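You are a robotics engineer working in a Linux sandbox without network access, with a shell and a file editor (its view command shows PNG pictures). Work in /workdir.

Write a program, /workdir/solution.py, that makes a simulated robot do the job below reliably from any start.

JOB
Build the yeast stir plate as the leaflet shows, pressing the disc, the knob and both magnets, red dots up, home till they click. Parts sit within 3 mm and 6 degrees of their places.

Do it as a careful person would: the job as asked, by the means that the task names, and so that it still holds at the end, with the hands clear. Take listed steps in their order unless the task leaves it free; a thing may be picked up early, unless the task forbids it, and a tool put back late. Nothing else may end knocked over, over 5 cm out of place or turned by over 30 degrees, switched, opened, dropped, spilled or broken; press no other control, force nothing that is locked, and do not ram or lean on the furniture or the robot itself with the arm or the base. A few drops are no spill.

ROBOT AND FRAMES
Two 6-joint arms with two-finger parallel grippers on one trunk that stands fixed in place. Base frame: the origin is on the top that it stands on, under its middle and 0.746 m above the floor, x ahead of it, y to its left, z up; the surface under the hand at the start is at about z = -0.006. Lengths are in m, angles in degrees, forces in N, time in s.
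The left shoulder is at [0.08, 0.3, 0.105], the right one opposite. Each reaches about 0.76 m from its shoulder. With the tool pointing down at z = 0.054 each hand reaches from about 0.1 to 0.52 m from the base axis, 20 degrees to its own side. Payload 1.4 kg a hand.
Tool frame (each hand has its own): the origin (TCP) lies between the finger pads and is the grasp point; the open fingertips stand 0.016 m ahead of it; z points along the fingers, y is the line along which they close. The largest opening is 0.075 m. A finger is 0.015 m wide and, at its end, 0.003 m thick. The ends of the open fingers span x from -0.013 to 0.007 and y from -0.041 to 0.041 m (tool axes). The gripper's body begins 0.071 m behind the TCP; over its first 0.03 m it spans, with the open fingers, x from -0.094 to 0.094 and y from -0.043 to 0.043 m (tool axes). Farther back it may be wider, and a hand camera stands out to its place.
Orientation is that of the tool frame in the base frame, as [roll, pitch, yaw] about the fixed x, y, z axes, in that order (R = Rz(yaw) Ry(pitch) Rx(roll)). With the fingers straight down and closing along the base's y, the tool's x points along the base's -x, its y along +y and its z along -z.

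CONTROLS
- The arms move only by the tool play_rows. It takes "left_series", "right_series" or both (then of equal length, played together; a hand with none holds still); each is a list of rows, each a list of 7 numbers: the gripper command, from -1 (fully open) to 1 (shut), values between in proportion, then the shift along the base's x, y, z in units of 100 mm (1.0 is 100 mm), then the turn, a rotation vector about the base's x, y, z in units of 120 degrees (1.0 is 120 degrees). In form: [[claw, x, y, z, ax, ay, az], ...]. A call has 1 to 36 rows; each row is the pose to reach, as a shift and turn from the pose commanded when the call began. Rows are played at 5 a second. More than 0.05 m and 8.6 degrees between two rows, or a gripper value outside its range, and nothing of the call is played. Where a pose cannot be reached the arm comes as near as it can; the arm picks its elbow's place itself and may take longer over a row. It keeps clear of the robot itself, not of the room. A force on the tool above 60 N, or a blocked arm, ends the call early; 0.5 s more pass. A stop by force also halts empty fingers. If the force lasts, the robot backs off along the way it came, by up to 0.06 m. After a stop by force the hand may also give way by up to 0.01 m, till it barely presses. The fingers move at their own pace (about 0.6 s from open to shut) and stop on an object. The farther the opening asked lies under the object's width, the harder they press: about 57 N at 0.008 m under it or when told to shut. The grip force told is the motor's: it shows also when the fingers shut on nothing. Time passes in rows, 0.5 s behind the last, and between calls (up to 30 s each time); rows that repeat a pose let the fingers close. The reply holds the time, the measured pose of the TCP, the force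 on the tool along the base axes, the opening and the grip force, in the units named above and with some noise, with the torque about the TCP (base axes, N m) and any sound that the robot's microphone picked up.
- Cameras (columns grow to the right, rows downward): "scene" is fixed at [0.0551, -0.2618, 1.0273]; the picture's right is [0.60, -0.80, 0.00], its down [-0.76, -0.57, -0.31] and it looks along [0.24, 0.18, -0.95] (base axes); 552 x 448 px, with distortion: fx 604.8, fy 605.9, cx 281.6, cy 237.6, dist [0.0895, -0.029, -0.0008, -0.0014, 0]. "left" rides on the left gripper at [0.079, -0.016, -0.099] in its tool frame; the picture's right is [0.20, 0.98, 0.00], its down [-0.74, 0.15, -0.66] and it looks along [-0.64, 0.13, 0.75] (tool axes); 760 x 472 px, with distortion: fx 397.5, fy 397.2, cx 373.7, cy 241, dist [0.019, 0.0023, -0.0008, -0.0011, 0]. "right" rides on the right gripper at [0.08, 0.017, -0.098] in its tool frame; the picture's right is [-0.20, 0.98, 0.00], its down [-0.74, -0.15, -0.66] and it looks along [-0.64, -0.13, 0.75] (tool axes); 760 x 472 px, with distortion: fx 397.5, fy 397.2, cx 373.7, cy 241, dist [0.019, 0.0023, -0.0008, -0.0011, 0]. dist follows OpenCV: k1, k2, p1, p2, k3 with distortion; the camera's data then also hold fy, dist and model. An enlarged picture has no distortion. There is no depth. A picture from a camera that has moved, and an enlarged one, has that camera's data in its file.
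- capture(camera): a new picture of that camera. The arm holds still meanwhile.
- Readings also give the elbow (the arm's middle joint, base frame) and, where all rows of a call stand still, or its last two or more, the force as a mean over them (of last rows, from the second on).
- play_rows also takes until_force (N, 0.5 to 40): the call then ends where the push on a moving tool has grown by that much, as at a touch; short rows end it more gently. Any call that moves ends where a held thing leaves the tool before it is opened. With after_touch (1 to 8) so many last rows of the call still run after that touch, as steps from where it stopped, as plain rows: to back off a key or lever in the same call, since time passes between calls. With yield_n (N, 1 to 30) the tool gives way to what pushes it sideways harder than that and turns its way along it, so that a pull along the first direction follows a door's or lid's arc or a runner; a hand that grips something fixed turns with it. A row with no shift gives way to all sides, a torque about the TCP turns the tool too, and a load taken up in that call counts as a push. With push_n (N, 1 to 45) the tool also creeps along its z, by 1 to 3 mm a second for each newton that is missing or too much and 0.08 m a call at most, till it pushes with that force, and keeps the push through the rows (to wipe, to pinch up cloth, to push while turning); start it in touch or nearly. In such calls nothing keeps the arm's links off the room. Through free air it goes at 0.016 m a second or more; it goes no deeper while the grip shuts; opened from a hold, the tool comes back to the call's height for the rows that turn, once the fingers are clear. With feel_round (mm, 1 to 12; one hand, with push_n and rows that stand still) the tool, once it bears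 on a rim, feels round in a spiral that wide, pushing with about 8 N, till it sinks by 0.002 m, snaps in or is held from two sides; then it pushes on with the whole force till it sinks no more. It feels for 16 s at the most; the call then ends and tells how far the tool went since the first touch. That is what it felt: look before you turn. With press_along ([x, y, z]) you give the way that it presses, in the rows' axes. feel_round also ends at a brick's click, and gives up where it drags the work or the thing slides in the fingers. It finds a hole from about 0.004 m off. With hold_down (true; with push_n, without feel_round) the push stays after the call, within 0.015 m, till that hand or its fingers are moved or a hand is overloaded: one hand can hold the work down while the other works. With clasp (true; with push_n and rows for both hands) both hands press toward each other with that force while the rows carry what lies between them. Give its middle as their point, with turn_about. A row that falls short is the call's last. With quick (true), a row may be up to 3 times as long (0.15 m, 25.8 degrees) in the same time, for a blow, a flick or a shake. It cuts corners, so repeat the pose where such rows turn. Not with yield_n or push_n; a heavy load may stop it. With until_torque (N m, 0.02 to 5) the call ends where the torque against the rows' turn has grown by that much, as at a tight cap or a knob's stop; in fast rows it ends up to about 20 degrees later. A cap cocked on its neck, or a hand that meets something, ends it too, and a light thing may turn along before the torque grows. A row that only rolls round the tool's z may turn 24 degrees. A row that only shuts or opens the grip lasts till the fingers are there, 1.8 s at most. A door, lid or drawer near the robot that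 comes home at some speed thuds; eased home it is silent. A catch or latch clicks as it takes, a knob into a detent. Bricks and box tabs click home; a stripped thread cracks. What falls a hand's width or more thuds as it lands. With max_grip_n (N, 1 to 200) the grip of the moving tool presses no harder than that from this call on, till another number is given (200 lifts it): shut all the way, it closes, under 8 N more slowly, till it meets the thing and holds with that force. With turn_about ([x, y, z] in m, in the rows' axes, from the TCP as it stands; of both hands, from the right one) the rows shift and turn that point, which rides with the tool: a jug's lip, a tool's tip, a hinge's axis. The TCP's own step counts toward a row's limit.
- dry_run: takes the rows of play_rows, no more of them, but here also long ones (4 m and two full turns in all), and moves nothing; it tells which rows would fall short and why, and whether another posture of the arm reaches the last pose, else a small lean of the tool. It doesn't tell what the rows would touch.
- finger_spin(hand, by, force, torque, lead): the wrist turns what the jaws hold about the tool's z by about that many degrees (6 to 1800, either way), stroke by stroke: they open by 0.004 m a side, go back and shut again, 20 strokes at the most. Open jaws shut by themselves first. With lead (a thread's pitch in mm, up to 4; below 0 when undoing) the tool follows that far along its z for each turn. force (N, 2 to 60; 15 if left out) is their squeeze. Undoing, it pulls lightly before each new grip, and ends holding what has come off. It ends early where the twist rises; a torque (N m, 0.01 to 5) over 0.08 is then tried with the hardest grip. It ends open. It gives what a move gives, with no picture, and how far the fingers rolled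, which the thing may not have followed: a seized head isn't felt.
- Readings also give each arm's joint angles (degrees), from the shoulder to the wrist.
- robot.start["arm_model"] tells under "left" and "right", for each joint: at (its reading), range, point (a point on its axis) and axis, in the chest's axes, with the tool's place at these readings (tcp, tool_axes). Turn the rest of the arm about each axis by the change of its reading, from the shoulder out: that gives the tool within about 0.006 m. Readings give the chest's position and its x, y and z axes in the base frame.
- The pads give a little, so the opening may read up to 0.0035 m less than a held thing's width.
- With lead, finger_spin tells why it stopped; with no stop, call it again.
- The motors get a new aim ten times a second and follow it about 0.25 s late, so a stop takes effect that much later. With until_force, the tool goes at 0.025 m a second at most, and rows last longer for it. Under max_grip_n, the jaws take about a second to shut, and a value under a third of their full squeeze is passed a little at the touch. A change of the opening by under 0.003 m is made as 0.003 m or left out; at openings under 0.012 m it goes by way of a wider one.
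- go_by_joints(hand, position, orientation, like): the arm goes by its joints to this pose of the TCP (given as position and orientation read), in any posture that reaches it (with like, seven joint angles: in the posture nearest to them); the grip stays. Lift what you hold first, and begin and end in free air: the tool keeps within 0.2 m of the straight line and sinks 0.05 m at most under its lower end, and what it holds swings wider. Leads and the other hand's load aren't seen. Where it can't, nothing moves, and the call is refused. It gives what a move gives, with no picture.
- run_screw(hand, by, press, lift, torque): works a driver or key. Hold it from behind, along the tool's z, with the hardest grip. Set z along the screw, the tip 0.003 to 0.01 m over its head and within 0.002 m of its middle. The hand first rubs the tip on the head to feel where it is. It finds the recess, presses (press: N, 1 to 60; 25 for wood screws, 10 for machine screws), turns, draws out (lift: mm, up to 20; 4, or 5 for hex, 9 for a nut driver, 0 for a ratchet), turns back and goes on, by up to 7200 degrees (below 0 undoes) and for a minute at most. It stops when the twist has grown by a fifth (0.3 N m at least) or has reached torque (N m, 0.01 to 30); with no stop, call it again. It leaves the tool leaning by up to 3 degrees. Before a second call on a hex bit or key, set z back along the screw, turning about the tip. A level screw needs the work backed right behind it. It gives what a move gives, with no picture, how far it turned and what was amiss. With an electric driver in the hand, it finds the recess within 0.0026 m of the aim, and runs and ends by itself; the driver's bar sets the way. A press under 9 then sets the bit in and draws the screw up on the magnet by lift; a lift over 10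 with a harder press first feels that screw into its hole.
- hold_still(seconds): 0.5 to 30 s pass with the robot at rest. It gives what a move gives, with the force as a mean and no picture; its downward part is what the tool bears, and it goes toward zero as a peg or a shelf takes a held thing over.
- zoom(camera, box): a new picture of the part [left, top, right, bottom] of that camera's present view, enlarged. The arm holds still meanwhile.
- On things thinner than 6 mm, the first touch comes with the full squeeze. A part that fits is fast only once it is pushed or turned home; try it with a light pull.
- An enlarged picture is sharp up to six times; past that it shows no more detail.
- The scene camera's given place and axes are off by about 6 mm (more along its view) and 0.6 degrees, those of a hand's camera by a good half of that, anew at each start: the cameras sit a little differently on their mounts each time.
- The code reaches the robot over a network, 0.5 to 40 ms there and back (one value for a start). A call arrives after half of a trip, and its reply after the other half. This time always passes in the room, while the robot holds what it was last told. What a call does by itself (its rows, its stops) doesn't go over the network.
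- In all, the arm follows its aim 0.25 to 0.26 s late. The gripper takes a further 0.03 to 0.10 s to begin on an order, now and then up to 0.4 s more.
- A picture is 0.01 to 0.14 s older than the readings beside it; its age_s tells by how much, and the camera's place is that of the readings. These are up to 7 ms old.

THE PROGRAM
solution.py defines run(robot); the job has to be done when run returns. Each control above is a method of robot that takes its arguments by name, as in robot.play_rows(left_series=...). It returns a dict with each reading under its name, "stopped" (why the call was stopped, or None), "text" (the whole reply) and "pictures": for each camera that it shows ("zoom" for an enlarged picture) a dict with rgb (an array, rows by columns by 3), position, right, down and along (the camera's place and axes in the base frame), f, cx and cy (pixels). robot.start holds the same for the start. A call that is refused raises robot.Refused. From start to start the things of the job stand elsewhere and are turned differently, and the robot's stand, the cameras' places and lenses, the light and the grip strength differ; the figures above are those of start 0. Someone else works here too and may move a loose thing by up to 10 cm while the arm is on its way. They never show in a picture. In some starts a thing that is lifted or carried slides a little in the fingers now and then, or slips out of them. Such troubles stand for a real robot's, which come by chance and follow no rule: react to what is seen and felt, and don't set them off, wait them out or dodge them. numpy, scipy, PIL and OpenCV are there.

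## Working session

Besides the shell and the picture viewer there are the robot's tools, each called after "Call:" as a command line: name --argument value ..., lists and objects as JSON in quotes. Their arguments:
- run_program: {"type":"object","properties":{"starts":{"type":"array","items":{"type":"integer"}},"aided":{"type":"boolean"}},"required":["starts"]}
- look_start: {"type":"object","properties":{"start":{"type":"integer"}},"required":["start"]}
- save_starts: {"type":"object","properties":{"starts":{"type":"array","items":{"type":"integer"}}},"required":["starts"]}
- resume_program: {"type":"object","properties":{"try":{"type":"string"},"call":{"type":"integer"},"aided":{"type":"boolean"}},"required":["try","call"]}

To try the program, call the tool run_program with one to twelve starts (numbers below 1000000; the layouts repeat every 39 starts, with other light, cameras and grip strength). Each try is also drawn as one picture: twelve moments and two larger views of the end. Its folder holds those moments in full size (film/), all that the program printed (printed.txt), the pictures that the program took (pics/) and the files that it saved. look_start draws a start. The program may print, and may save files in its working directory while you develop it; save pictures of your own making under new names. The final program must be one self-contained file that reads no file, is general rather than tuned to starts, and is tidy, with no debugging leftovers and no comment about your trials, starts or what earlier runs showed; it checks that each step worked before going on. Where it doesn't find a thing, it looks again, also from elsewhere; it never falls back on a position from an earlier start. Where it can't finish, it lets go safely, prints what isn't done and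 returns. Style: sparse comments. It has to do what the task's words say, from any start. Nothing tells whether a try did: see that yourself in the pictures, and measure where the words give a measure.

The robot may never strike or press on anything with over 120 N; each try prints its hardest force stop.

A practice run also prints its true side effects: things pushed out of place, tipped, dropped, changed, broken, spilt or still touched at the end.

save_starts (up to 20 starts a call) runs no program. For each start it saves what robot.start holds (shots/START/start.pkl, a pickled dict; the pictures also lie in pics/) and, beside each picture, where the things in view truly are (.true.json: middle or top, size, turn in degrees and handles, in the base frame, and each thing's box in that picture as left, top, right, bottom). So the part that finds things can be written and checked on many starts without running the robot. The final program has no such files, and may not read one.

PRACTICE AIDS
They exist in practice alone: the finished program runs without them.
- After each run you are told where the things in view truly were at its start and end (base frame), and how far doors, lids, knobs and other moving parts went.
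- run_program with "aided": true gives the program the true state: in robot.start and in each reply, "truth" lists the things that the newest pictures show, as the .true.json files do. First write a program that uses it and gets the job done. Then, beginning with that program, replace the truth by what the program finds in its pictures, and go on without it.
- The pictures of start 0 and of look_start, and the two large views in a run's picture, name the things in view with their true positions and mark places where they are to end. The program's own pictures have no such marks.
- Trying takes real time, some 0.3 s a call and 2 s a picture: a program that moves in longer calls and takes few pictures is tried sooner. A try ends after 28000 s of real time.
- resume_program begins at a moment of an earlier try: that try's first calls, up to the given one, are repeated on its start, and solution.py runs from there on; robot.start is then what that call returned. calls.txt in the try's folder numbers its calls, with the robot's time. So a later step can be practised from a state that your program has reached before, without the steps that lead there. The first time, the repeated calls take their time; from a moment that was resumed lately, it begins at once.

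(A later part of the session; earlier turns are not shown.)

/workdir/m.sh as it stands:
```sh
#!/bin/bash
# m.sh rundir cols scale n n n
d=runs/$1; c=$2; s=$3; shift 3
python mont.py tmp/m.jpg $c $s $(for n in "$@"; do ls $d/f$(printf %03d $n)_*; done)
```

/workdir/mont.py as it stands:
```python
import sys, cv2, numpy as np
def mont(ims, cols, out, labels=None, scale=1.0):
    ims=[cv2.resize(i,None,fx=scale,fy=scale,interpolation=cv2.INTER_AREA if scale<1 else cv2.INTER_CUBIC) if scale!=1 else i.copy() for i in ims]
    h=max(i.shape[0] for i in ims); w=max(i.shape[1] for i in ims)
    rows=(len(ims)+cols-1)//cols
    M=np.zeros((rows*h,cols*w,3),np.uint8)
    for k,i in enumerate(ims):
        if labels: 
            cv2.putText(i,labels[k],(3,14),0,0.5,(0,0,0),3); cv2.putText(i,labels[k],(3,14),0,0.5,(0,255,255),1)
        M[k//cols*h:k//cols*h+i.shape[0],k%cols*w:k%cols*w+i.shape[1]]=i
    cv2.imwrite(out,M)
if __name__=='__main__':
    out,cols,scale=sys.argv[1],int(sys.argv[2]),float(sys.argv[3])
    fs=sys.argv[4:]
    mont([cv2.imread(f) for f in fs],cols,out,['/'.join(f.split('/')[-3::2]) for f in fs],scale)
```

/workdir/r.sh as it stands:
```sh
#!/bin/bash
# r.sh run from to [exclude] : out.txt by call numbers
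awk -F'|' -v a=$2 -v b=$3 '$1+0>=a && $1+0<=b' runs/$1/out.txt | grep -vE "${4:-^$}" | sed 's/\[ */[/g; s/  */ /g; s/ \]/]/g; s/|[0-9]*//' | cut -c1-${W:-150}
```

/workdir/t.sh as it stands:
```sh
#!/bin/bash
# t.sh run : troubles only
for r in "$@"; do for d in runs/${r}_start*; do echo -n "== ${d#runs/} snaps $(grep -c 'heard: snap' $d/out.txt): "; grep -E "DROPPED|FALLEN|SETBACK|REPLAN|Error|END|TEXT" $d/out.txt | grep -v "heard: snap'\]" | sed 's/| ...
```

Call:
run_program --starts '[43,78,79,81,82,83,85,86,87,88,89,90]' --aided true

```text
start 43: the program ran to its end; ended at 514 s after 508 calls; force stops 0; side effects: none; picture: runs/040_start43/film.png
truly, at the start (base frame, m): stir plate case middle [0.282, -0.18, 0.019], turned 35.0 degrees; speed board middle [0.372, 0.045, 0.018], turned -96.0 degrees; fan middle [0.454, -0.047, 0.006], turned -112.0 degrees; stir plate top middle [0.375, -0.409, 0.005], turned 31.0 degrees; magnet disc middle [0.245, 0.153, 0.001], turned 1.0 degrees; magnet middle [0.474, 0.108, 0.001], turned -32.0 degrees; speed knob middle [0.434, -0.164, 0.004], turned 118.0 degrees; slotted block middle [0.372, 0.045, 0.003], turned -96.0 degrees; leaflet middle [0.621, -0.111, 0.118], turned -88.0 degrees
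truly, at the end (base frame, m): stir plate case middle [0.28, -0.18, 0.019], turned 36.0 degrees; speed board middle [0.24, -0.123, 0.018], turned -144.0 degrees; fan middle [0.267, -0.16, 0.016], turned -144.0 degrees; stir plate top middle [0.267, -0.161, 0.047], turned 36.0 degrees; magnet middle [0.255, -0.168, 0.036], turned -53.0 degrees; speed knob middle [0.318, -0.233, 0.034], turned 153.0 degrees; slotted block middle [0.372, 0.045, 0.003], turned -96.0 degrees
The stir plate is built.

start 78: the program ran to its end; ended at 557 s after 521 calls; force stops 0; side effects: none; picture: runs/040_start78/film.png
truly, at the start (base frame, m): stir plate case middle [0.297, -0.174, 0.019], turned -79.0 degrees; speed board middle [0.218, 0.037, 0.018], turned -109.0 degrees; fan middle [0.259, -0.06, 0.006], turned -34.0 degrees; stir plate top middle [0.401, -0.325, 0.004], turned -22.0 degrees; magnet disc middle [0.35, 0.171, 0.0], turned 162.0 degrees; magnet middle [0.419, -0.136, 0.0], turned 3.0 degrees; magnet middle [0.368, -0.002, 0.0], turned -71.0 degrees; speed knob middle [0.372, -0.46, 0.004], turned 28.0 degrees; leaflet middle [0.576, -0.078, 0.118], turned -86.0 degrees; dried wort tub middle [0.578, 0.565, 0.064], turned -83.0 degrees; slotted block middle [0.218, 0.037, 0.002], turned -109.0 degrees
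truly, at the end (base frame, m): stir plate case middle [0.297, -0.174, 0.019], turned -79.0 degrees; speed board middle [0.366, -0.16, 0.018], turned 102.0 degrees; fan middle [0.322, -0.17, 0.015], turned -169.0 degrees; stir plate top middle [0.32, -0.169, 0.047], turned -169.0 degrees; magnet middle [0.319, -0.156, 0.035], turned 41.0 degrees; magnet middle [0.324, -0.183, 0.035], turned 156.0 degrees; speed knob middle [0.233, -0.186, 0.033], turned -96.0 degrees; slotted block middle [0.218, 0.037, 0.002], turned -109.0 degrees; dried wort tub middle [0.578, 0.565, 0.064], turned -83.0 degrees
The stir plate is built.

start 79: the program ran to its end; ended at 517 s after 467 calls; force stops 0; side effects: none; picture: runs/040_start79/film.png
truly, at the start (base frame, m): stir plate case middle [0.284, -0.153, 0.017], turned -71.0 degrees; speed board middle [0.296, 0.041, 0.016], turned -96.0 degrees; fan middle [0.184, 0.002, 0.004], turned -22.0 degrees; stir plate top middle [0.434, -0.43, 0.002], turned 99.0 degrees; magnet disc middle [0.408, 0.11, -0.002], turned 103.0 degrees; magnet middle [0.429, -0.246, -0.002], turned 72.0 degrees; magnet middle [0.316, 0.168, -0.002], turned -145.0 degrees; speed knob middle [0.32, -0.362, 0.002], turned 84.0 degrees; slotted block middle [0.296, 0.041, 0.0], turned -96.0 degrees; leaflet middle [0.633, -0.005, 0.128], turned -82.0 degrees; dried wort tub middle [0.605, 0.632, 0.072], turned -84.0 degrees
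truly, at the end (base frame, m): stir plate case middle [0.284, -0.153, 0.017], turned -71.0 degrees; speed board middle [0.353, -0.13, 0.016], turned -71.0 degrees; fan middle [0.309, -0.144, 0.014], turned 19.0 degrees; stir plate top middle [0.308, -0.145, 0.046], turned 109.0 degrees; magnet disc middle [0.309, -0.144, 0.026], turned 109.0 degrees; magnet middle [0.304, -0.131, 0.034], turned 109.0 degrees; speed knob middle [0.221, -0.174, 0.032], turned -4.0 degrees; slotted block middle [0.296, 0.041, 0.0], turned -96.0 degrees
The stir plate is built.

start 81: the program ran to its end; ended at 553 s after 498 calls; force stops 0; side effects: none; picture: runs/040_start81/film.png
truly, at the start (base frame, m): stir plate case middle [0.178, -0.021, 0.023], turned 101.0 degrees; speed board middle [0.32, 0.152, 0.022], turned -53.0 degrees; fan middle [0.241, 0.294, 0.009], turned -84.0 degrees; stir plate top middle [0.24, -0.249, 0.008], turned -1.0 degrees; magnet disc middle [0.405, 0.35, 0.003], turned -96.0 degrees; magnet middle [0.425, -0.035, 0.003], turned -151.0 degrees; magnet middle [0.393, 0.135, 0.003], turned -41.0 degrees; speed knob middle [0.357, -0.213, 0.007], turned 109.0 degrees; slotted block middle [0.32, 0.152, 0.006], turned -53.0 degrees; leaflet middle [0.625, -0.039, 0.127], turned -87.0 degrees
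truly, at the end (base frame, m): stir plate case middle [0.202, 0.065, 0.023], turned 142.0 degrees; speed board middle [0.155, 0.006, 0.022], turned -39.0 degrees; fan middle [0.185, 0.044, 0.02], turned 52.0 degrees; stir plate top middle [0.187, 0.044, 0.054], turned -128.0 degrees; magnet disc middle [0.185, 0.044, 0.033], turned -39.0 degrees; magnet middle [0.173, 0.054, 0.041], turned 141.0 degrees; speed knob middle [0.246, 0.12, 0.039], turned -130.0 degrees; slotted block middle [0.32, 0.152, 0.006], turned -53.0 degrees
The stir plate is built.

start 82: the program ran to its end; ended at 519 s after 516 calls; force stops 0; side effects: none; picture: runs/040_start82/film.png
truly, at the start (base frame, m): stir plate case middle [0.282, -0.18, 0.019], turned 35.0 degrees; speed board middle [0.372, 0.045, 0.018], turned -96.0 degrees; fan middle [0.454, -0.047, 0.006], turned -112.0 degrees; stir plate top middle [0.375, -0.409, 0.005], turned 31.0 degrees; magnet disc middle [0.245, 0.153, 0.001], turned 1.0 degrees; magnet middle [0.301, -0.048, 0.001], turned -10.0 degrees; magnet middle [0.474, 0.108, 0.001], turned -32.0 degrees; speed knob middle [0.434, -0.164, 0.004], turned 118.0 degrees; slotted block middle [0.372, 0.045, 0.003], turned -96.0 degrees; leaflet middle [0.621, -0.111, 0.118], turned -88.0 degrees
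truly, at the end (base frame, m): stir plate case middle [0.283, -0.181, 0.019], turned 35.0 degrees; speed board middle [0.243, -0.123, 0.018], turned -145.0 degrees; fan middle [0.27, -0.16, 0.016], turned -145.0 degrees; stir plate top middle [0.269, -0.162, 0.047], turned 35.0 degrees; magnet middle [0.258, -0.169, 0.036], turned 2.0 degrees; speed knob middle [0.32, -0.234, 0.034], turned 152.0 degrees; slotted block middle [0.371, 0.045, 0.003], turned -96.0 degrees
The stir plate is built.

start 83: the program ran to its end; ended at 577 s after 530 calls; force stops 0; side effects: none; picture: runs/040_start83/film.png
truly, at the start (base frame, m): stir plate case middle [0.28, -0.171, 0.022], turned 71.0 degrees; speed board middle [0.422, -0.084, 0.021], turned -84.0 degrees; fan middle [0.371, 0.203, 0.01], turned 97.0 degrees; stir plate top middle [0.312, -0.447, 0.008], turned -92.0 degrees; magnet disc middle [0.248, 0.108, 0.004], turned -104.0 degrees; magnet middle [0.288, -0.022, 0.004], turned 86.0 degrees; magnet middle [0.169, 0.044, 0.004], turned 148.0 degrees; speed knob middle [0.426, -0.453, 0.007], turned -99.0 degrees; slotted block middle [0.422, -0.084, 0.006], turned -84.0 degrees; leaflet middle [0.611, -0.081, 0.137], turned -98.0 degrees; dried wort tub middle [0.717, 0.506, 0.07], turned -92.0 degrees
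truly, at the end (base frame, m): stir plate case middle [0.28, -0.17, 0.022], turned 71.0 degrees; speed board middle [0.215, -0.147, 0.021], turned -109.0 degrees; stir plate top middle [0.257, -0.163, 0.05], turned -19.0 degrees; magnet middle [0.253, -0.175, 0.038], turned 72.0 degrees; speed knob middle [0.34, -0.191, 0.036], turned -114.0 degrees; slotted block middle [0.422, -0.084, 0.006], turned -84.0 degrees
The stir plate is built.

start 85: the program ran to its end; ended at 641 s after 564 calls; force stops 0; side effects: none; picture: runs/040_start85/film.png
truly, at the start (base frame, m): stir plate case middle [0.287, 0.04, 0.025], turned 87.0 degrees; speed board middle [0.287, 0.214, 0.024], turned -57.0 degrees; fan middle [0.384, 0.33, 0.011], turned 158.0 degrees; stir plate top middle [0.497, -0.321, 0.01], turned 10.0 degrees; magnet disc middle [0.235, 0.348, 0.006], turned -170.0 degrees; magnet middle [0.11, 0.054, 0.005], turned 74.0 degrees; magnet middle [0.348, 0.253, 0.005], turned 113.0 degrees; speed knob middle [0.391, -0.071, 0.009], turned 143.0 degrees; slotted block middle [0.287, 0.214, 0.008], turned -57.0 degrees; leaflet middle [0.628, 0.094, 0.131], turned -72.0 degrees
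truly, at the end (base frame, m): stir plate case middle [0.287, 0.04, 0.025], turned 87.0 degrees; speed board middle [0.215, 0.044, 0.024], turned -93.0 degrees; stir plate top middle [0.262, 0.042, 0.054], turned 87.0 degrees; magnet middle [0.263, 0.055, 0.041], turned -17.0 degrees; speed knob middle [0.354, 0.037, 0.04], turned -173.0 degrees; slotted block middle [0.287, 0.214, 0.008], turned -56.0 degrees
The stir plate is built.

start 86: the program ran to its end; ended at 680 s after 624 calls; force stops 0; side effects: none; picture: runs/040_start86/film.png
truly, at the start (base frame, m): stir plate case middle [0.441, 0.363, 0.022], turned 45.0 degrees; speed board middle [0.606, 0.175, 0.021], turned -164.0 degrees; fan middle [0.624, 0.427, 0.008], turned -103.0 degrees; stir plate top middle [0.223, 0.167, 0.006], turned 166.0 degrees; magnet disc middle [0.437, 0.106, 0.002], turned -130.0 degrees; magnet middle [0.574, 0.231, 0.002], turned 53.0 degrees; magnet middle [0.526, 0.191, 0.002], turned -139.0 degrees; speed knob middle [0.392, 0.182, 0.006], turned -151.0 degrees; slotted block middle [0.606, 0.175, 0.004], turned -164.0 degrees; leaflet middle [0.559, -0.108, 0.128], turned -143.0 degrees
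truly, at the end (base frame, m): stir plate case middle [0.441, 0.363, 0.022], turned 45.0 degrees; fan middle [0.424, 0.382, 0.018], turned 135.0 degrees; stir plate top middle [0.423, 0.382, 0.052], turned 134.0 degrees; magnet disc middle [0.424, 0.382, 0.031], turned -135.0 degrees; speed knob middle [0.49, 0.314, 0.037], turned -108.0 degrees; leaflet middle [0.559, -0.108, 0.128], turned -143.0 degrees
The stir plate is built.

start 87: the program ran to its end; ended at 622 s after 561 calls; force stops 0; side effects: none; picture: runs/040_start87/film.png
truly, at the start (base frame, m): stir plate case middle [0.442, -0.117, 0.02], turned -59.0 degrees; speed board middle [0.267, -0.164, 0.019], turned -58.0 degrees; fan middle [0.293, 0.008, 0.007], turned -44.0 degrees; stir plate top middle [0.454, -0.377, 0.006], turned -25.0 degrees; magnet disc middle [0.202, 0.05, 0.002], turned 147.0 degrees; magnet middle [0.166, -0.028, 0.002], turned 178.0 degrees; magnet middle [0.324, 0.1, 0.002], turned 76.0 degrees; speed knob middle [0.593, -0.252, 0.005], turned -26.0 degrees; slotted block middle [0.267, -0.164, 0.004], turned -58.0 degrees; leaflet middle [0.549, 0.096, 0.131], turned -36.0 degrees
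truly, at the end (base frame, m): stir plate case middle [0.401, -0.126, 0.02], turned -79.0 degrees; speed board middle [0.466, -0.112, 0.019], turned 101.0 degrees; fan middle [0.424, -0.121, 0.017], turned -169.0 degrees; stir plate top middle [0.423, -0.121, 0.046], turned -168.0 degrees; speed knob middle [0.34, -0.138, 0.033], turned 31.0 degrees; slotted block middle [0.267, -0.164, 0.004], turned -59.0 degrees; leaflet middle [0.549, 0.096, 0.131], turned -36.0 degrees
The stir plate is built.

start 88: the program ran to its end; ended at 617 s after 542 calls; force stops 0; side effects: none; picture: runs/040_start88/film.png
truly, at the start (base frame, m): stir plate case middle [0.266, -0.135, 0.024], turned -99.0 degrees; speed board middle [0.222, 0.004, 0.023], turned -81.0 degrees; fan middle [0.166, 0.237, 0.01], turned 76.0 degrees; stir plate top middle [0.27, -0.362, 0.009], turned 105.0 degrees; magnet disc middle [0.194, 0.133, 0.005], turned 163.0 degrees; magnet middle [0.397, 0.008, 0.005], turned -14.0 degrees; magnet middle [0.291, 0.045, 0.005], turned 53.0 degrees; speed knob middle [0.337, -0.518, 0.008], turned -118.0 degrees; leaflet middle [0.593, -0.16, 0.134], turned -77.0 degrees; slotted block middle [0.222, 0.004, 0.007], turned -81.0 degrees; dried wort tub middle [0.597, 0.592, 0.071], turned -87.0 degrees
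truly, at the end (base frame, m): stir plate case middle [0.265, -0.133, 0.024], turned -99.0 degrees; speed board middle [0.337, -0.145, 0.023], turned -99.0 degrees; stir plate top middle [0.29, -0.137, 0.053], turned 171.0 degrees; magnet middle [0.288, -0.153, 0.041], turned 38.0 degrees; speed knob middle [0.198, -0.123, 0.039], turned 134.0 degrees; slotted block middle [0.222, 0.004, 0.007], turned -82.0 degrees
The stir plate is built.

start 89: the program ran to its end; ended at 950 s after 879 calls; force stops 0; side effects: none; picture: runs/040_start89/film.png
truly, at the start (base frame, m): stir plate case middle [0.267, -0.107, 0.02], turned 99.0 degrees; speed board middle [0.376, 0.058, 0.019], turned -60.0 degrees; fan middle [0.263, 0.184, 0.007], turned -1.0 degrees; stir plate top middle [0.395, -0.315, 0.005], turned 67.0 degrees; magnet disc middle [0.461, -0.112, 0.001], turned 49.0 degrees; magnet middle [0.287, 0.003, 0.0], turned 9.0 degrees; magnet middle [0.444, 0.095, 0.0], turned 14.0 degrees; speed knob middle [0.321, -0.469, 0.004], turned 108.0 degrees; slotted block middle [0.376, 0.058, 0.003], turned -60.0 degrees; leaflet middle [0.644, -0.121, 0.133], turned -88.0 degrees; dried wort tub middle [0.622, 0.62, 0.069], turned -84.0 degrees
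truly, at the end (base frame, m): stir plate case middle [0.267, -0.107, 0.02], turned 99.0 degrees; speed board middle [0.195, -0.118, 0.019], turned 99.0 degrees; fan middle [0.243, -0.11, 0.017], turned -171.0 degrees; stir plate top middle [0.242, -0.11, 0.05], turned 99.0 degrees; magnet middle [0.245, -0.124, 0.037], turned 98.0 degrees; magnet middle [0.24, -0.095, 0.037], turned -112.0 degrees; speed knob middle [0.335, -0.096, 0.035], turned -152.0 degrees; slotted block middle [0.377, 0.059, 0.003], turned -59.0 degrees
The stir plate is built.

start 90: the program ran to its end; ended at 741 s after 604 calls; force stops 0; side effects: none; picture: runs/040_start90/film.png
truly, at the start (base frame, m): stir plate case middle [0.303, -0.135, 0.018], turned -73.0 degrees; speed board middle [0.421, -0.021, 0.017], turned -69.0 degrees; fan middle [0.141, 0.203, 0.005], turned 15.0 degrees; stir plate top middle [0.411, -0.307, 0.003], turned -23.0 degrees; magnet disc middle [0.396, 0.168, -0.001], turned -161.0 degrees; magnet middle [0.33, 0.141, -0.001], turned -104.0 degrees; magnet middle [0.386, 0.067, -0.001], turned 88.0 degrees; speed knob middle [0.313, -0.499, 0.003], turned 92.0 degrees; slotted block middle [0.421, -0.021, 0.001], turned -69.0 degrees; leaflet middle [0.622, 0.034, 0.131], turned -82.0 degrees; dried wort tub middle [0.578, 0.643, 0.067], turned -79.0 degrees
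truly, at the end (base frame, m): stir plate case middle [0.303, -0.135, 0.018], turned -73.0 degrees; speed board middle [0.374, -0.114, 0.017], turned 107.0 degrees; stir plate top middle [0.328, -0.128, 0.048], turned -162.0 degrees; speed knob middle [0.237, -0.156, 0.034], turned 11.0 degrees
The stir plate is built.
```

```bash
cd /workdir && ./t.sh 040; for d in runs/040_start*; do grep TRUTH $d/out.txt | tail -1 | cut -d' ' -f4- | sed 's/ yaw[-0-9]*//g; s/ tilt0//g'; done; grep -h released runs/040_start{43,78,86}/out.txt | sed 's/  */ /g; s/.*released//' | tr '\n' ';'
```

```text
== 040_start43 snaps 4: 508 END cpu 47.675;
== 040_start78 snaps 4: 521 END cpu 49.871;
== 040_start79 snaps 4: 467 END cpu 46.733;
== 040_start81 snaps 4: 41 SB case ?;498 END cpu 54.31;
== 040_start82 snaps 4: 343 SB magnet ?;516 END cpu 51.452;
== 040_start83 snaps 4: 530 END cpu 45.798;
== 040_start85 snaps 4: 564 END cpu 53.887;
== 040_start86 snaps 4: 281 RP magnet ?;624 END cpu 57.944;
== 040_start87 snaps 4: 561 END cpu 52.692;
== 040_start88 snaps 4: 542 END cpu 54.669;
== 040_start89 snaps 4: 201 SB board does not go in;375 SB board does not go in;879 END cpu 59.853;
== 040_start90 snaps 4: 100 TEXT ['stopped in row 8 (left hand): held thing left tool; commanded pose is now measu;100 SB arm was stopped on its way;107 FALLEN fan 0.704 615.386 0.082 1.109;129 TEXT ['stopped in row 6 (right hand): held thing left tool; commanded pose is now meas;130 SB fan has slipped;139 FALLEN fan 0.681 601.391 0.121 0.825;604 END cpu 109.925;
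TRUTH board(1.2,46.9 z6.2) fan(1.3,-0.4 z10.3) top(0.7,-1.2 z44.4) disc(1.3,-0.4 z27.9) magnet(15.3,-0.4 z34.1) magnet(-13.6,0.2 z34.1) knob(-0.4,-92.4 z31.0)
TRUTH board(-0.6,47.5 z6.2) fan(0.9,1.1 z10.3) top(-0.5,-0.8 z44.3) disc(0.9,1.1 z28.8) magnet(-13.9,0.8 z35.0) magnet(14.4,0.5 z35.0) knob(-0.4,-92.1 z30.9)
TRUTH board(0.7,47.6 z6.0) fan(-0.4,1.5 z10.0) top(0.2,0.3 z43.9) disc(-0.4,1.5 z28.0) magnet(14.5,1.7 z35.0) magnet(-14.3,1.0 z35.0) knob(-0.7,-91.3 z31.0)
TRUTH board(0.7,47.0 z5.7) fan(0.4,0.8 z10.5) top(-1.1,-0.4 z43.9) disc(0.4,0.8 z28.6) magnet(-13.9,0.5 z34.3) magnet(15.3,0.3 z34.3) knob(-0.8,-92.2 z30.5)
TRUTH board(0.5,47.8 z6.2) fan(1.4,0.5 z10.3) top(-0.6,-0.6 z44.5) disc(1.4,0.5 z27.9) magnet(15.5,0.7 z34.1) magnet(-14.1,-0.0 z34.1) knob(-0.1,-91.8 z31.0)
TRUTH board(0.6,47.3 z6.3) fan(0.4,-0.5 z10.5) top(-0.9,0.2 z44.0) disc(0.4,-0.5 z28.3) magnet(-14.2,0.1 z34.6) magnet(14.7,0.0 z34.6) knob(-0.3,-91.6 z30.4)
TRUTH board(0.2,47.1 z6.0) fan(-0.3,-0.0 z10.0) top(0.7,0.1 z44.0) disc(-0.3,-0.0 z28.0) magnet(-15.3,-0.8 z34.0) magnet(13.7,-0.3 z34.0) knob(0.5,-92.0 z30.0)
TRUTH board(2.0,46.7 z5.8) fan(1.4,-0.4 z9.7) top(0.7,0.3 z43.5) disc(1.4,-0.4 z28.0) magnet(-13.7,-0.4 z33.8) magnet(15.7,0.3 z33.8) knob(0.0,-91.9 z29.9)
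TRUTH board(-1.5,47.2 z6.5) fan(-0.6,0.5 z10.9) top(-0.8,-0.5 z44.5) disc(-0.6,0.5 z28.2) magnet(13.7,-0.0 z34.7) magnet(-15.0,0.0 z34.7) knob(0.2,-92.5 z31.5)
TRUTH board(0.6,47.1 z5.9) fan(0.9,1.1 z9.9) top(0.0,0.0 z43.5) disc(0.9,1.1 z27.7) magnet(16.0,0.5 z33.6) magnet(-13.1,0.9 z33.6) knob(0.6,-91.9 z29.6)
TRUTH board(0.4,46.5 z5.9) fan(0.8,-1.3 z9.8) top(0.9,-0.3 z43.2) disc(0.8,-1.3 z27.5) magnet(-13.1,-1.0 z34.4) magnet(15.8,-0.7 z34.4) knob(0.2,-92.7 z30.4)
TRUTH board(0.7,46.9 z5.8) fan(0.6,0.2 z9.7) top(0.6,0.2 z43.7) disc(0.6,0.2 z28.2) magnet(-13.5,0.5 z34.0) magnet(15.0,0.9 z34.0) knob(0.8,-92.2 z30.1)
 6.0 -0.144 [ -1.2 0.06 -12.68]; 14.0 0.057 [ -3.05 -0.85 -12.85]; 18.0 0.282 [ -2.68 0.58 -13.91]; 18.0 -0.1 [ 0.72 -0.19 -13.16]; 18.0 -0.103 [ 7.29 -0.4 -11.11]; 18.0 -0.298 [ 0.07 0.1 -12.16]; 18.0 -0.099 [ 5.59 0.4 -9.9 ]; 6.0 -0.101 [ -4.87 -0.21 -12.7 ]; 18.0 0.318 [ -0.81 0.36 -13.13]; 18.0 -0.304 [ -0.45 -0.49 -13.17]; 6.0 -0.05 [ 0.45 -0.07 -11.9 ]; 14.0 -0.151 [ 0.6 -0.23 -12.22]; 18.0 0.319 [ -7.53 0.18 -14.84]; 18.0 -0.043 [ 5.04 0.34 -10.68]; 6.0 -0.335 [ -1.08 1.31 -13.8 ]; 18.0 0.044 [ -1.37 -0.96 -10.34]; 18.0 -0.046 [ 5.92 0.22 -10.5 ]; 6.0 0.054 [ 0.72 -0.15 -12.72]; 18.0 -0.02 [ -0.73 0.23 -12.04]; 10.0 -0.197 [ 1.13 -0.48 -12.57]; 6.0 -0.06 [ -6.77 0.38 -11.22]; 12.86 -0.1 [ -4.28 -1.37 -12.62]; 18.0 -0.04 [ 0. -0.15 -13. ]; 18.0 -0.032 [ -4.78 -1.48 -10.72]; 18.0 -0.028 [ -0.14 -0.74 -12.04]; 18.0 -0.025 [ 5.03 1.4 -9.54]; 18.0 -0.025 [ 0.21 -0.27 -13.71]; 18.0 0.177 [ -1.78 0.96 -10.8 ]; 18.0 -0.02 [ 5.32 -0.79 -9.76]; 6.0 -0.221 [ -0.47 -0.93 -12.11]; 15.143 -0.1 [ 1.26 0.6 -12.44]; 18.0 -0.481 [ 1.1 -1.16 -11.67];
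```

```bash
cd /workdir && W=130 ./r.sh 040_start89 36 420 "arrived|^[0-9]* register|state|low |feel" | head -90
```

```text
37 fingers right 0.795 [0.76 0.36 -1.32]
37 FIT board left 2.415 12.0
40 fit f038 block 0.85 n262 0.524
40 pick board [-0.06 -0.07 -0.94] [-0. 0. 0.04]
43 fit f039 block 0.87 n286 0.495
43 pick board [-0.52 -0.22 -0.31] [-0. -0. 0.03]
49 width 0.9 1.631 [-0.59 0.05 0.61]
50 held f040 board 0.93 n78 [0.36 -0.01 0.01] [0.01 -0.27 0.2]
54 held f041 board 0.93 n100 [-0.1 0.12 -0.24] [0.13 0.01 -0.24]
55 fit f042 case 0.76 n342 1.0
67 held f043 board 0.88 n94 [0.04 -0.11 -0.02] [0.2 -0.6 0.1]
67 fit f044 case 0.76 n211 [-1.06 -0.03 0.25]
67 line [-1.06 0.12 -22.7] [0.51 0.29 -0.22]
67 TRUTH board(1.4,46.3 z28.4 yaw-180 tilt0)
72 held f045 board 0.85 n90 [0.12 -0.04 0.33] [0.2 -0.53 0.01]
72 fit f046 case 0.76 n210 [-0.58 -0.2 0.21]
72 line [-1.07 0.17 -23.54] [0.63 0.46 -0.16]
72 TRUTH board(2.3,46.1 z29.4 yaw-180 tilt1)
74 held f047 board 0.85 n91 [0.03 0.03 0.1] [0.15 -0.78 -0.23]
74 fit f048 case 0.76 n210 [-0.16 0.16 -0.14]
74 line [-0.78 0.46 -23.51] [1. 0.51 0.35]
74 TRUTH board(2.3,46.1 z28.4 yaw-180 tilt1)
78 held f049 board 0.85 n89 [0.2 -0.05 0.63] [0.06 -0.86 -0.53]
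78 fit f050 case 0.77 n207 [0.35 0.02 0.12]
78 line [0.53 0.9 -23.97] [1. 0.28 0.54]
78 TRUTH board(2.5,47.1 z28.4 yaw-180 tilt2)
89 lowered [0.02 -0.14 18.87] [-0.4 -1. 5.3]
123 held f051 board 0.83 n86 [0.13 -0.01 0.31] [0.16 -0.47 0.44]
123 fit f052 case 0.75 n203 [-0.15 0.12 0.09]
123 line [-0.37 0.21 -23.63] [0.09 0.18 -0.5]
123 TRUTH board(2.5,47.1 z26.5 yaw-180 tilt4)
133 lowered [0.14 0.34 18.42] [-0.8 -0.3 3.1]
165 held f053 board 0.85 n88 [0.09 0.03 0.29] [0.12 -0.33 -0.2]
165 fit f054 case 0.76 n207 [-0.47 -0.24 -0.18]
165 line [-0.6 -0.16 -23.73] [0.31 0.04 0.21]
165 TRUTH board(3.3,46.0 z26.5 yaw-180 tilt4)
176 lowered [-0. -0.28 18.7] [1.9 -4.5 5.8]
201 SETBACK the board does not go in
213 register scene
213 fit f055 case 0.81 n489 1.0
213 fit f056 top 0.96 n308 1.0
213 fit f057 fan 0.82 n222 0.927
213 fit f058 block 0.74 n178 0.0
213 fit f059 disc 0.91 n164 1.0
213 fit f060 knob 0.91 n134 1.0
213 magnet f061 [0.29 0.01] k 1 0.87 rival 0.77 lying 0.87 up 0.31
213 magnet f062 [0.45 0.1] k 1 0.91 rival 0.83 lying 0.91 up 0.31
213 FIT board left 2.885 7.884
215 held f063 board 0.88 n92 [0.03 -0.24 -0.26] [0.16 0.29 -0.07]
216 fit f064 case 0.76 n353 1.0
221 held f065 board 0.85 n91 [0.03 -0.07 0.01] [-0.38 0.92 -0.03]
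221 fit f066 case 0.75 n202 [0.01 0.1 0.67]
221 line [0.36 -0.57 -22.07] [-0.9 -0.46 0.14]
221 TRUTH board(3.5,47.0 z24.5 yaw-180 tilt4)
232 lowered [-0.17 0.33 18.14] [-0.7 0.9 2.1]
264 held f067 board 0.82 n87 [0.01 0.17 0.01] [0.08 0.01 -0.5]
264 fit f068 case 0.75 n209 [-0.99 -0.43 -0.19]
264 line [-1.36 -0.39 -23.13] [0.11 0.23 0.36]
264 TRUTH board(3.1,45.0 z26.5 yaw-180 tilt4)
273 held f069 board 0.86 n91 [0.05 0.03 0.19] [0.15 -0.61 0.63]
273 fit f070 case 0.77 n216 [-1.07 -0.01 -0.07]
273 line [-1.19 0.12 -23.82] [0.66 0.42 -0.75]
273 TRUTH board(3.3,46.0 z26.5 yaw-179 tilt4)
278 held f071 board 0.81 n85 [0.12 0.06 0.36] [0.13 -0.45 -0.21]
278 fit f072 case 0.75 n203 [0.64 0.33 0.41]
278 line [0.28 0.74 -23.8] [0.51 0.24 0.15]
278 TRUTH board(3.5,47.0 z26.5 yaw-180 tilt4)
293 held f073 board 0.82 n85 [0.01 -0.22 -0.31] [-0.02 -0.36 -0.02]
293 fit f074 case 0.77 n213 [-0.03 0.11 -0.09]
293 line [0.11 -0. -24.01] [0.31 0.11 -0.02]
293 TRUTH board(4.4,46.8 z26.5 yaw-180 tilt5)
306 lowered [0.66 0.19 18.] [-2.8 4.4 2.5]
338 held f075 board 0.83 n86 [-0.04 0.27 0.11] [-0.04 0.53 -0.05]
338 fit f076 case 0.75 n206 [-0.35 -0.35 -0.16]
338 line [-0.36 -0.89 -23.26] [-0.7 -0.01 -0.05]
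338 TRUTH board(4.4,46.8 z25.5 yaw-180 tilt6)
340 held f077 board 0.85 n88 [0.09 -0.16 0.13] [0.23 -0.44 -0.45]
340 fit f078 case 0.73 n201 [-0.21 -0.04 -0.27]
340 line [-0.32 -0.3 -23.47] [-0.14 0.22 0.42]
340 TRUTH board(4.4,46.8 z25.5 yaw-180 tilt6)
350 lowered [0.2 0.36 18.27] [-1.4 -0.6 1.6]
375 SETBACK the board does not go in
387 register scene
387 fit f079 case 0.80 n482 1.0
387 fit f080 top 0.96 n308 1.0
387 fit f081 fan 0.82 n224 0.922
387 fit f082 block 0.74 n176 0.0
387 fit f083 disc 0.91 n165 1.0
387 fit f084 knob 0.91 n135 1.0
387 magnet f085 [0.29 0.01] k 1 0.86 rival 0.77 lying 0.86 up 0.31
```

```bash
cd /workdir && ./m.sh 040_start89 3 1 40 43 49 53 77 50; grep -n "def board_shape" -A22 src/c_shapes.py; cat src/d_fit.py
```

```text
229:def board_shape():
230-    sheet, top = oblong(-28.1, 28.1, -0.9, 0.9), 35.9
231-    s = Shape(1.5)
232-    s.prism(sheet, 0, top)
233-    s.uprights(sheet, 0, top)
234-    for z in (0, top):
235-        s.path(sheet, z)
236-    for a in (-1, 1):
237-        chip = oblong(a * 4.3, a * 13.8, -2.9, 2.9)
238-        s.prism(chip, 9.5, 19.4)
239-        s.uprights(chip, 9.5, 19.4, 0.5)
240-        s.path(chip, 19.4, 0.5)
241-    s.painted((-24, -12, 0, 12, 24), (-0.9, 0.9), (24, 30, 35))
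242-    return s
243-
244-
245-def block_shape():
246-    plate, foot, top = oblong(-40, 40, -22, 22), 5.8, 16
247-    s = Shape(3)
248-    s.prism(plate, 0, foot)
249-    s.path(plate, 0, 0.5)
250-    s.path(plate, foot)
251-    s.path(oblong(-40, 40, -11.7, 11.7), foot, 0.5)


# ------------------------------------------------------------ edge fitting

def scaled(T, scale):
    return T @ np.diag([scale, scale, scale, 1])


def tones(view):
    """The picture on a scale that evens out dark and bright edges, and the size of its grain there."""
    if view.tones is None:
        view.tones = cv2.GaussianBlur(cv2.LUT(view.rgb, np.log(np.arange(25, 281, dtype=np.float32))), (0, 0), 0.6)
        slope = np.linalg.norm(view.tones[::4, 2:] - view.tones[::4, :-2], axis=2) / 2
        view.grain = max(float(np.median(slope)), 0.004)
    return view.tones, view.grain


def visible_edges(view, shape, T, scale, blockers=(), margin=2):
    """Edge samples in sight: places and tangents in the base frame, weights and indices."""
    eye = view.T[:3, 3]
    points, tangents, weights, seen = shape.seen_from(apply(inv(T), eye) / scale)
    points, tangents = apply(T, points * scale), tangents @ T[:3, :3].T
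    seen &= view.inside(view.project(points), margin) & ((points - eye) @ view.T[:3, 2] > 0.02)
    seen[seen] = ~hidden(list(blockers), points[seen], eye)
    return points[seen], tangents[seen], weights[seen], np.flatnonzero(seen)


def edge_frames(view, points, tangents):
    uv = view.project(points)
    along = unit(view.project(points + 0.1 * MM * tangents) - uv)
    return uv, along, along[:, ::-1] * [-1, 1]


def edges_across(view, uv, along, across, reach, keep=5):
    """Offsets (px) and strengths (0 to 1) of the clearest edges on a short line across each sample."""
    image, grain = tones(view)
    t = np.arange(-reach - 2, reach + 3)
    grid = uv[:, None, None] + t[:, None] * across[:, None, None] \
        + np.arange(-3, 3.1, 1.5)[:, None, None] * along[:, None, None]
    strip = cv2.remap(image, grid.reshape(len(uv), -1, 2).astype(np.float32), None, cv2.INTER_LINEAR,
                      borderMode=cv2.BORDER_REPLICATE).reshape(len(uv), 5, len(t), 3)
    profile = strip.mean(1)
    slope = np.linalg.norm(profile[:, 2:] - profile[:, :-2], axis=2) / 2
    slant = np.linalg.norm(strip[:, 3:].mean(1) - strip[:, :2].mean(1), axis=2)[:, 2:-2] / 4.5
    before, here, after = slope[:, :-2], slope[:, 1:-1], slope[:, 2:]
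    peak = (here > before) & (here >= after) & (slant < 0.5 * here)
    offsets = t[2:-2] + 0.5 * (after - before) / np.maximum(2 * here - before - after, 1e-9) * peak
    excess = np.maximum(here / grain - 0.8, 0) * peak
    strength = excess / (excess + 1.5) * np.sqrt(np.minimum(3 * here / (here.max(1, keepdims=True) + 1e-9), 1))
    best = np.argsort(-strength, axis=1)[:, :keep]
    return np.take_along_axis(offsets, best, 1), np.take_along_axis(strength, best, 1)


def nudged(T, scale, step):
    return pose(T[:3, 3] + step[:3], rot(step[3:6]) @ T[:3, :3]), scale * (1 + step[6])


def leeway(shift, turn, size=1e-5, axes=np.eye(3)):
    """Stiffness of a guess that may be off by so many mm and degrees along the axes, and by a share in size."""
    K = np.zeros((7, 7))
    K[:3, :3] = axes @ np.diag((np.ones(3) * shift * MM) ** -2.0) @ axes.T
    K[3:6, 3:6] = axes @ np.diag((np.ones(3) * turn * DEG) ** -2.0) @ axes.T
    K[6, 6] = size ** -2.0
    return K


class Fit:
    """Pose and size of a shape, the share and the number of its edges found, and how sure each unknown is."""

    def __init__(self, T, scale, score=0.0, count=0.0, information=None):
        self.T, self.scale, self.score, self.count = T, scale, score, count
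        self.information = np.zeros((7, 7)) if information is None else information


def edge_equations(view, shape, T, scale, blockers, reach):
    points, tangents, weights, _ = visible_edges(view, shape, T, scale, blockers)
    if len(points) < 4:
        return None
    per_mm = view.focal[0] * MM / np.median(np.linalg.norm(points - view.T[:3, 3], axis=1))
    reach_px = int(np.clip(reach * per_mm, 3, 40))
    uv, along, across = edge_frames(view, points, tangents)
    offsets, strengths = edges_across(view, uv, along, across, reach_px)
    pull = np.stack([((view.project(points + 1e-5 * e) - uv) * across).sum(1) / 1e-5 for e in np.eye(3)], 1)
    arm = points - T[:3, 3]
    J = np.column_stack([pull, np.cross(arm, pull), (arm * pull).sum(1)])
    noise = np.full(len(uv), np.hypot(0.55, 0.16 * per_mm))
    return J, offsets, strengths, weights, noise, np.full(len(uv), reach_px)


def fit_shape(views, shape, T, scale, stiffness, blockers=(), reaches=(3, 1.5, 1), anchor=None):
    """Moves a shape till its edges lie on those of the pictures; the anchor pose holds it with that stiffness."""
    anchor, scale0, result = T if anchor is None else anchor, scale, Fit(T, scale)
    for reach in reaches:
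        equations = [e for e in (edge_equations(v, shape, T, scale, blockers, reach) for v in views) if e]
        if not equations:
            return Fit(T, scale)
        J, offsets, strengths, weights, noise, reach_px = map(np.concatenate, zip(*equations))
        drift = np.concatenate([*gap(anchor, T), [scale / scale0 - 1]])
        step = np.zeros(7)
        for shrink in np.geomspace(0.5, 0.15, 8):
            sigma = np.maximum(shrink * reach_px, noise)
            misfit = offsets - (J @ step)[:, None]
            belief = strengths * np.exp(-0.5 * (misfit / sigma[:, None]) ** 2)
            total = belief.sum(1)
            aim = (belief * offsets).sum(1) / (total + 1e-9)
            trust = weights * total / (total + 0.25) / (2 * sigma) ** 2
            information = J.T @ (J * trust[:, None])
            step = np.linalg.solve(information + stiffness, J.T @ (trust * aim) - stiffness @ drift)
        misfit = (offsets - (J @ step)[:, None]) / (1.5 * noise[:, None])
        found = (np.minimum(2 * strengths, 1) * np.exp(-0.5 * misfit ** 2)).max(1) @ weights
        T, scale = nudged(T, scale, step)
        result = Fit(T, scale, found / weights.sum(), found, information)
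    return result


def edge_maps(image, shrink):
    """For eight directions, how clearly an edge runs so near each pixel of the shrunk picture."""
    image = cv2.resize(image, None, fx=1 / shrink, fy=1 / shrink, interpolation=cv2.INTER_AREA)
    gx, gy = cv2.Scharr(image, -1, 1, 0) / 32, cv2.Scharr(image, -1, 0, 1) / 32
    xx, yy, xy = (gx * gx).sum(2), (gy * gy).sum(2), (gx * gy).sum(2)
    slope, heading = np.sqrt(xx + yy), np.arctan2(2 * xy, xx - yy) / 2
    excess = np.maximum(slope / max(np.median(slope), 0.006) - 1.2, 0)
    clear = excess / (excess + 2.5) * (slope / (cv2.dilate(slope, np.ones((3, 3))) + 1e-9))
    maps = np.stack([cv2.GaussianBlur(cv2.dilate(clear * np.cos(heading - k * np.pi / 8) ** 12, np.ones((3, 3))), (0, 0), 0.8)
                     for k in range(8)])
    maps -= 0.5 * maps.mean(0)
    maps[:, [0, -1]] = maps[:, :, [0, -1]] = 0.1
    return maps


def search_shape(view, shape, poses, scale, shifts, grid, blockers=(), best=4):
    """The best of the poses, each tried at all the shifts; grid is their spacing in m."""
    per_m = view.focal[0] / norm(poses[0][:3, 3] - view.T[:3, 3])
    shrink = max(round(grid * per_m) / 2, 1)
    uv = view.project(np.vstack([apply(T, shape.corners * scale) for T in poses]))
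    uv, border = np.clip(uv, 0, view.size), 1.5 * per_m * np.abs(shifts).max() + 12 * shrink
    low, high = np.clip([uv.min(0) - border, uv.max(0) + border], 0, view.size).astype(int)
    maps, found = edge_maps(tones(view)[0][low[1]:high[1], low[0]:high[0]], shrink), []
    for T in poses:
        points, tangents, weights, _ = visible_edges(view, shape, T, scale, blockers, margin=-30)
        if len(points) < 12:
            continue
        pick, extent = np.linspace(0, len(points) - 1, min(len(points), 170)).astype(int), np.sqrt(weights.sum())
        points, tangents, weights = points[pick], tangents[pick], weights[pick]
        across = edge_frames(view, points, tangents)[2]
        heading = np.round(np.arctan2(across[:, 1], across[:, 0]) * 8 / np.pi).astype(int) % 8
        local = apply(inv(view.T), points) + (shifts @ view.T[:3, :3])[:, None]
        uv = np.clip((view.pixels(local.astype(np.float32)) - low + 0.5) / shrink, 0, np.array(maps.shape[:0:-1]) - 1)
        scores = maps[heading, uv[..., 1].astype(int), uv[..., 0].astype(int)] @ weights / weights.sum()
        for _ in range(min(best, 4)):
            k = scores.argmax()
            found.append((scores[k] * extent, shifted(T, shifts[k])))
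            scores[np.linalg.norm(shifts - shifts[k], axis=1) < 1.6 * grid] = -1
    found.sort(key=lambda entry: -entry[0])
    return [T for _, T in found[:best]]


def level_shifts(radius, grid, heights=(0.0,)):
    g = np.arange(-np.ceil(radius / grid), np.ceil(radius / grid) + 1) * grid
    shifts = np.stack(np.meshgrid(g, g, heights), -1).reshape(-1, 3)
    return shifts[np.linalg.norm(shifts[:, :2], axis=1) <= radius + grid / 2]
```

View /workdir/tmp/m.jpg

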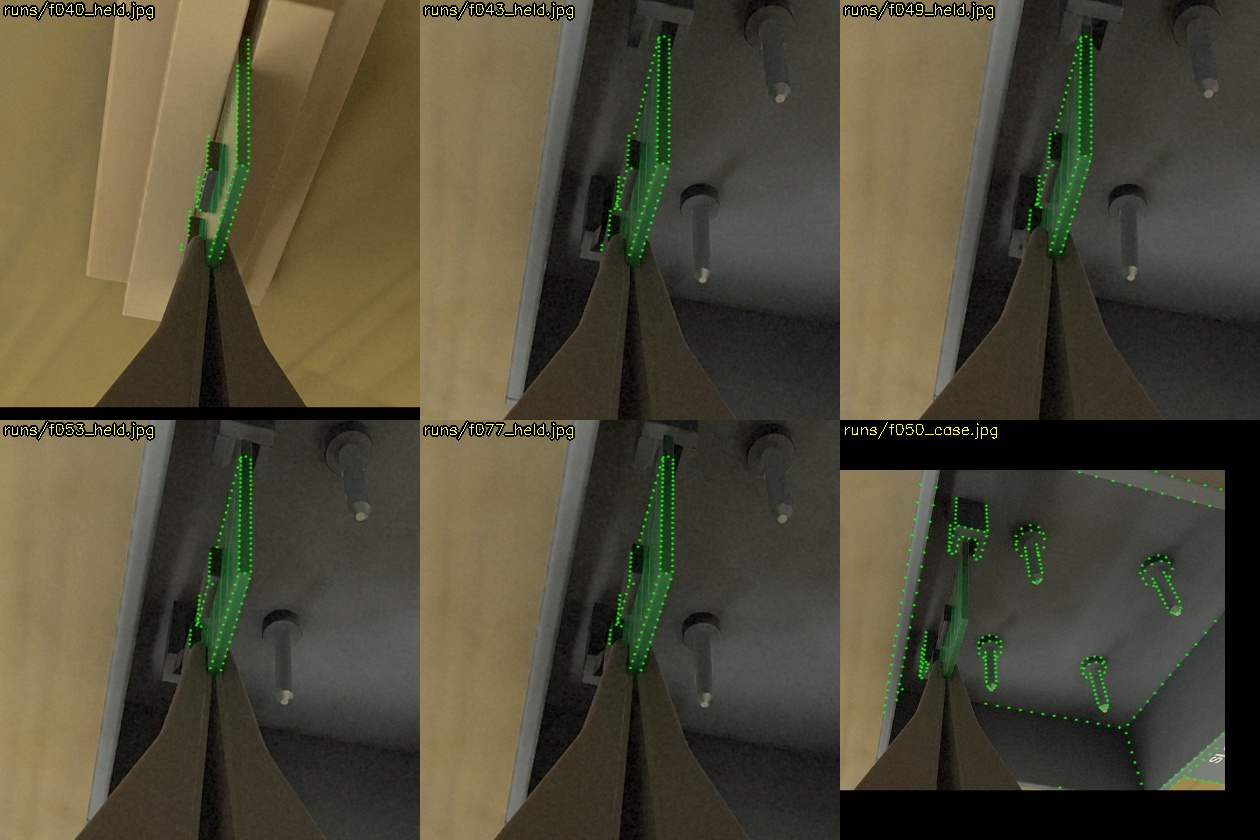

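```bash
cd /workdir && W=130 ./r.sh 040_start89 88 114 | sed 's/feel//' | tr '\n' ';'; echo; W=130 ./r.sh 040_start89 388 520 "arrived|^[0-9]* register|state|low |feel|fit f" | head -40; grep -n "def case_shape" -A48 src/c_shapes.py | grep -n -i -B1 -A9 "guide\|47"
```

```text
88 low [0.32 -0.04 18.98] 7.034 [-1.2 1.2 2.9];89 low [0.02 -0.14 18.87] 8.007 [-0.4 -1. 5.3];89 lowered [0.02 -0.14 18.87] [-0.4 -1. 5.3];90  [0.6 0.37 19.17] [0.4 -2.3 4.4];91  [-1.07 -0.15 19.07] [0.5 0. 3.2];92  [-0.36 -0.56 18.79] [-0.9 4.4 1.];93  [0.81 -0.04 18.79] [-0.5 -3.3 4.1];94  [0.48 0.59 19.34] [0.2 -2.9 4.8];95  [-1.47 -0.14 19.43] [-0.5 2.2 1.8];96  [-0.75 -0.75 19.06] [-0.3 -0.2 3.2];97  [0.61 0.18 18.67] [-0.2 -2.7 5.];98  [0.87 0.81 19.32] [0.7 -1.8 5.7];99  [-1.58 0.18 19.02] [-0.9 1.6 3.1];100  [-0.55 -0.66 18.58] [-0.5 7.2 1.3];101  [1.42 -0.53 18.78] [0.3 -2. 5.4];102  [0.89 0.01 19.51] [0.5 -3.4 5.6];103  [-1.85 -0.82 19.49] [-1.1 3.1 2.3];104  [-0.52 -1.55 18.75] [-1.3 3.1 1.9];105  [1.71 -0.42 18.87] [-0.4 -3.3 5.];106  [0.66 0.84 19.37] [0.9 -2.3 6.7];107  [-0.8 0.12 19.06] [-2.7 8.4 3.6];108  [-0.35 -1.02 18.73] [-1.6 2.9 3.6];109  [1.01 -0.3 19.12] [1.3 -8.2 8.];110  [0.46 0.65 19.45] [0.4 -1.7 8.4];111  [-1.49 -0.17 19.14] [-0.4 3. 5.8];112  [-0.56 -0.8 18.4] [-1. 4.4 5.5];113  [0.99 -0.07 18.79] [0.3 -2.1 8.3];
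389 held f087 board 0.89 n93 [-0.12 0.07 -0.39] [-0.07 0.36 0.35]
394 held f089 board 0.83 n89 [0.06 0.17 0.27] [-0. -0.06 -0.08]
394 line [-0.64 -1.08 -14.94] [0.05 -0.15 0.05]
394 TRUTH
402 held f091 board 0.86 n90 [0.07 0.06 0.1] [0.01 0.18 0.38]
402 line [0.76 0.45 -14.1] [-0.25 -0.07 -0.34]
402 TRUTH
404 held f093 board 0.87 n90 [-0.03 -0.07 -0.36] [-0.03 -0.21 -0.02]
404 line [0.41 0.56 -13.99] [-0.07 0.05 -0.39]
404 TRUTH
412 lowered [-0.33 -0.06 13.2] [-1.6 1.3 3.4]
424 lowered [0.16 0.42 2.91] [2.7 -1.6 6.7]
427 released 18.0 0.069 [0.03 -0.52 -11.68]
428 FIT board right 2.681 -12.0
431 pick board [-1.11 1.69 0.18] [-0. -0. 1.28]
434 pick board [-1.72 3.28 -2.42] [-0. -0. 1.4]
442 width 0.9 1.631 [-0.17 -0.29 0.74]
443 held f098 board 0.91 n38 [-0.47 -0.43 0.1] [0.23 -0.01 0.23]
447 held f099 board 0.94 n58 [0.06 -0.02 0.22] [-0.17 0.71 -0.35]
451 held f101 board 0.93 n59 [0.06 -0.03 0.15] [-0.12 0.01 -0.09]
451 line [0.16 -0.01 -23.67] [-0.11 0.12 0.03]
451 TRUTH board(0.5,47.5 z30.4 yaw0 tilt1)
470 lowered [0.83 0.8 -2.28] [-1.7 1. 5.4]
471 press [0.28 1.2 -2.69] [-0.4 3.2 8.2]
474 released 6.0 0.169 [2.51 0.11 -14.31]
478 SEATED board [0.01 -0.17 -1.23] [0.27 0.67 0.53] False
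478 TRUTH board(-0.6,46.7 z5.9 yaw0 tilt1)
478 FIT fan left 1.99 -0.0
481 pick fan [-2.15 -1.43 0.86] [0. 0. -0.23]
484 pick fan [-1.17 -2.19 0.94] [0. 0. -0.23]
494 width 60.3 61.096 [0.16 0.12 -0.2]
495 held f107 fan 0.94 n226 [0.35 0.06 -0.21] [0.15 0.06 -0.06]
499 held f108 fan 0.94 n227 [-0.17 0.02 -4.22] [-0. -2.98 0.2]
507 held f110 fan 0.91 n220 [0.43 -0.69 -0.57] [-0.17 0.07 -0.05]
507 line [1.17 -0.09 -26.31] [0. -0.17 0.02]
507 TRUTH fan(1.2,1.7 z34.4 yaw90 tilt0)
512 held f112 fan 0.92 n224 [-0.37 -0.01 0.66] [0.13 -0.01 0.04]
512 line [0.23 0.32 -26.99] [0.09 0.17 0.03]
512 TRUTH fan(0.1,0.8 z35.4 yaw90 tilt0)
8-129-        s.prism(oblong(-out, out, a * inner, a * out), 0, rim)
9:130-        guide = oblong(a * 23, a * 32, 42.1, 52.1)
10:131-        s.prism(guide, 0, 25.8)
11:132-        s.path(guide + oblong(a * 23, a * 29, 50, 44.2), 25.8, step=2)
12:133-        s.uprights(guide, floor, 25.8, step=3)
13-134-    s.path(square(out), rim)
14-135-    s.path(square(inner), rim)
15-136-    s.path(square(inner), floor, 0.5, 6)
16-137-    s.uprights(square(inner), floor, rim, 0.5, 6)
17-138-    s.path(oblong(-out, out, -front, out), 0, 0.5)
18-139-    s.path([(-out, -out), (-out, -front), (out, -front), (out, -out)], console)
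19-140-    s.uprights([(-out, out), (out, out)], 0, rim)
20-141-    s.uprights([(-out, -out), (out, -out)], console, rim)
21-142-    s.uprights([(-out, -front), (out, -front)], 0, console)
--
25-146-        s.ring(x, y, floor, 4.9, 0.5, 3)
26:147-        s.cone(x, y, 9.7, 30.1, 1.95, 1.95, step=2.5)
27-148-        s.cone(x, y, 30.1, 33, 1.95, 0.7, step=1.5)
28-149-    s.cone(0, -92.1, console, 40.5, 2.9, 2.9, step=1.5)  # the knob's shaft
29-150-    s.cone(0, -92.1, 40.5, 42, 2.9, 1.9, step=1)
30-151-    s.ring(0, -92.1, 42, 1.9, step=1)
31-152-    s.ring(0, -92.1, console, 2.9, step=1.5)
32-153-    s.painted((-50, -12, 12, 50), (-106, -75, -40, 0, 35), (floor + 1, console + 1))
33-154-    return s
34-155-
35-156-
```

```bash
cd /workdir && sed -n 1,120p src/c_shapes.py | grep -n "def \(line\|path\|uprights\)" -A9 | head -50
```

```text
50:    def line(self, a, b, weight=1.0, step=None):
51-        a, b = np.array(a, float), np.array(b, float)
52-        self._add(a + self._spread(norm(b - a), step)[:, None] * (b - a), b - a, weight)
53-
54:    def path(self, corners, z, weight=1.0, step=None, closed=True):
55-        for a, b in zip(corners, corners[1:] + corners[:closed]):
56-            self.line((*a, z), (*b, z), weight, step)
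57-
58:    def uprights(self, corners, z0, z1, weight=1.0, step=None):
59-        for corner in corners:
60-            self.line((*corner, z0), (*corner, z1), weight, step)
61-
62-    def ring(self, x, y, z, radius, weight=1.0, step=None):
63-        a = 2 * np.pi * self._spread(2 * np.pi * radius, step)
64-        self._add(np.c_[x + radius * np.cos(a), y + radius * np.sin(a), z + 0 * a],
65-                  np.c_[-np.sin(a), np.cos(a), 0 * a], weight)
66-
67-    def solid(self, corners):
```

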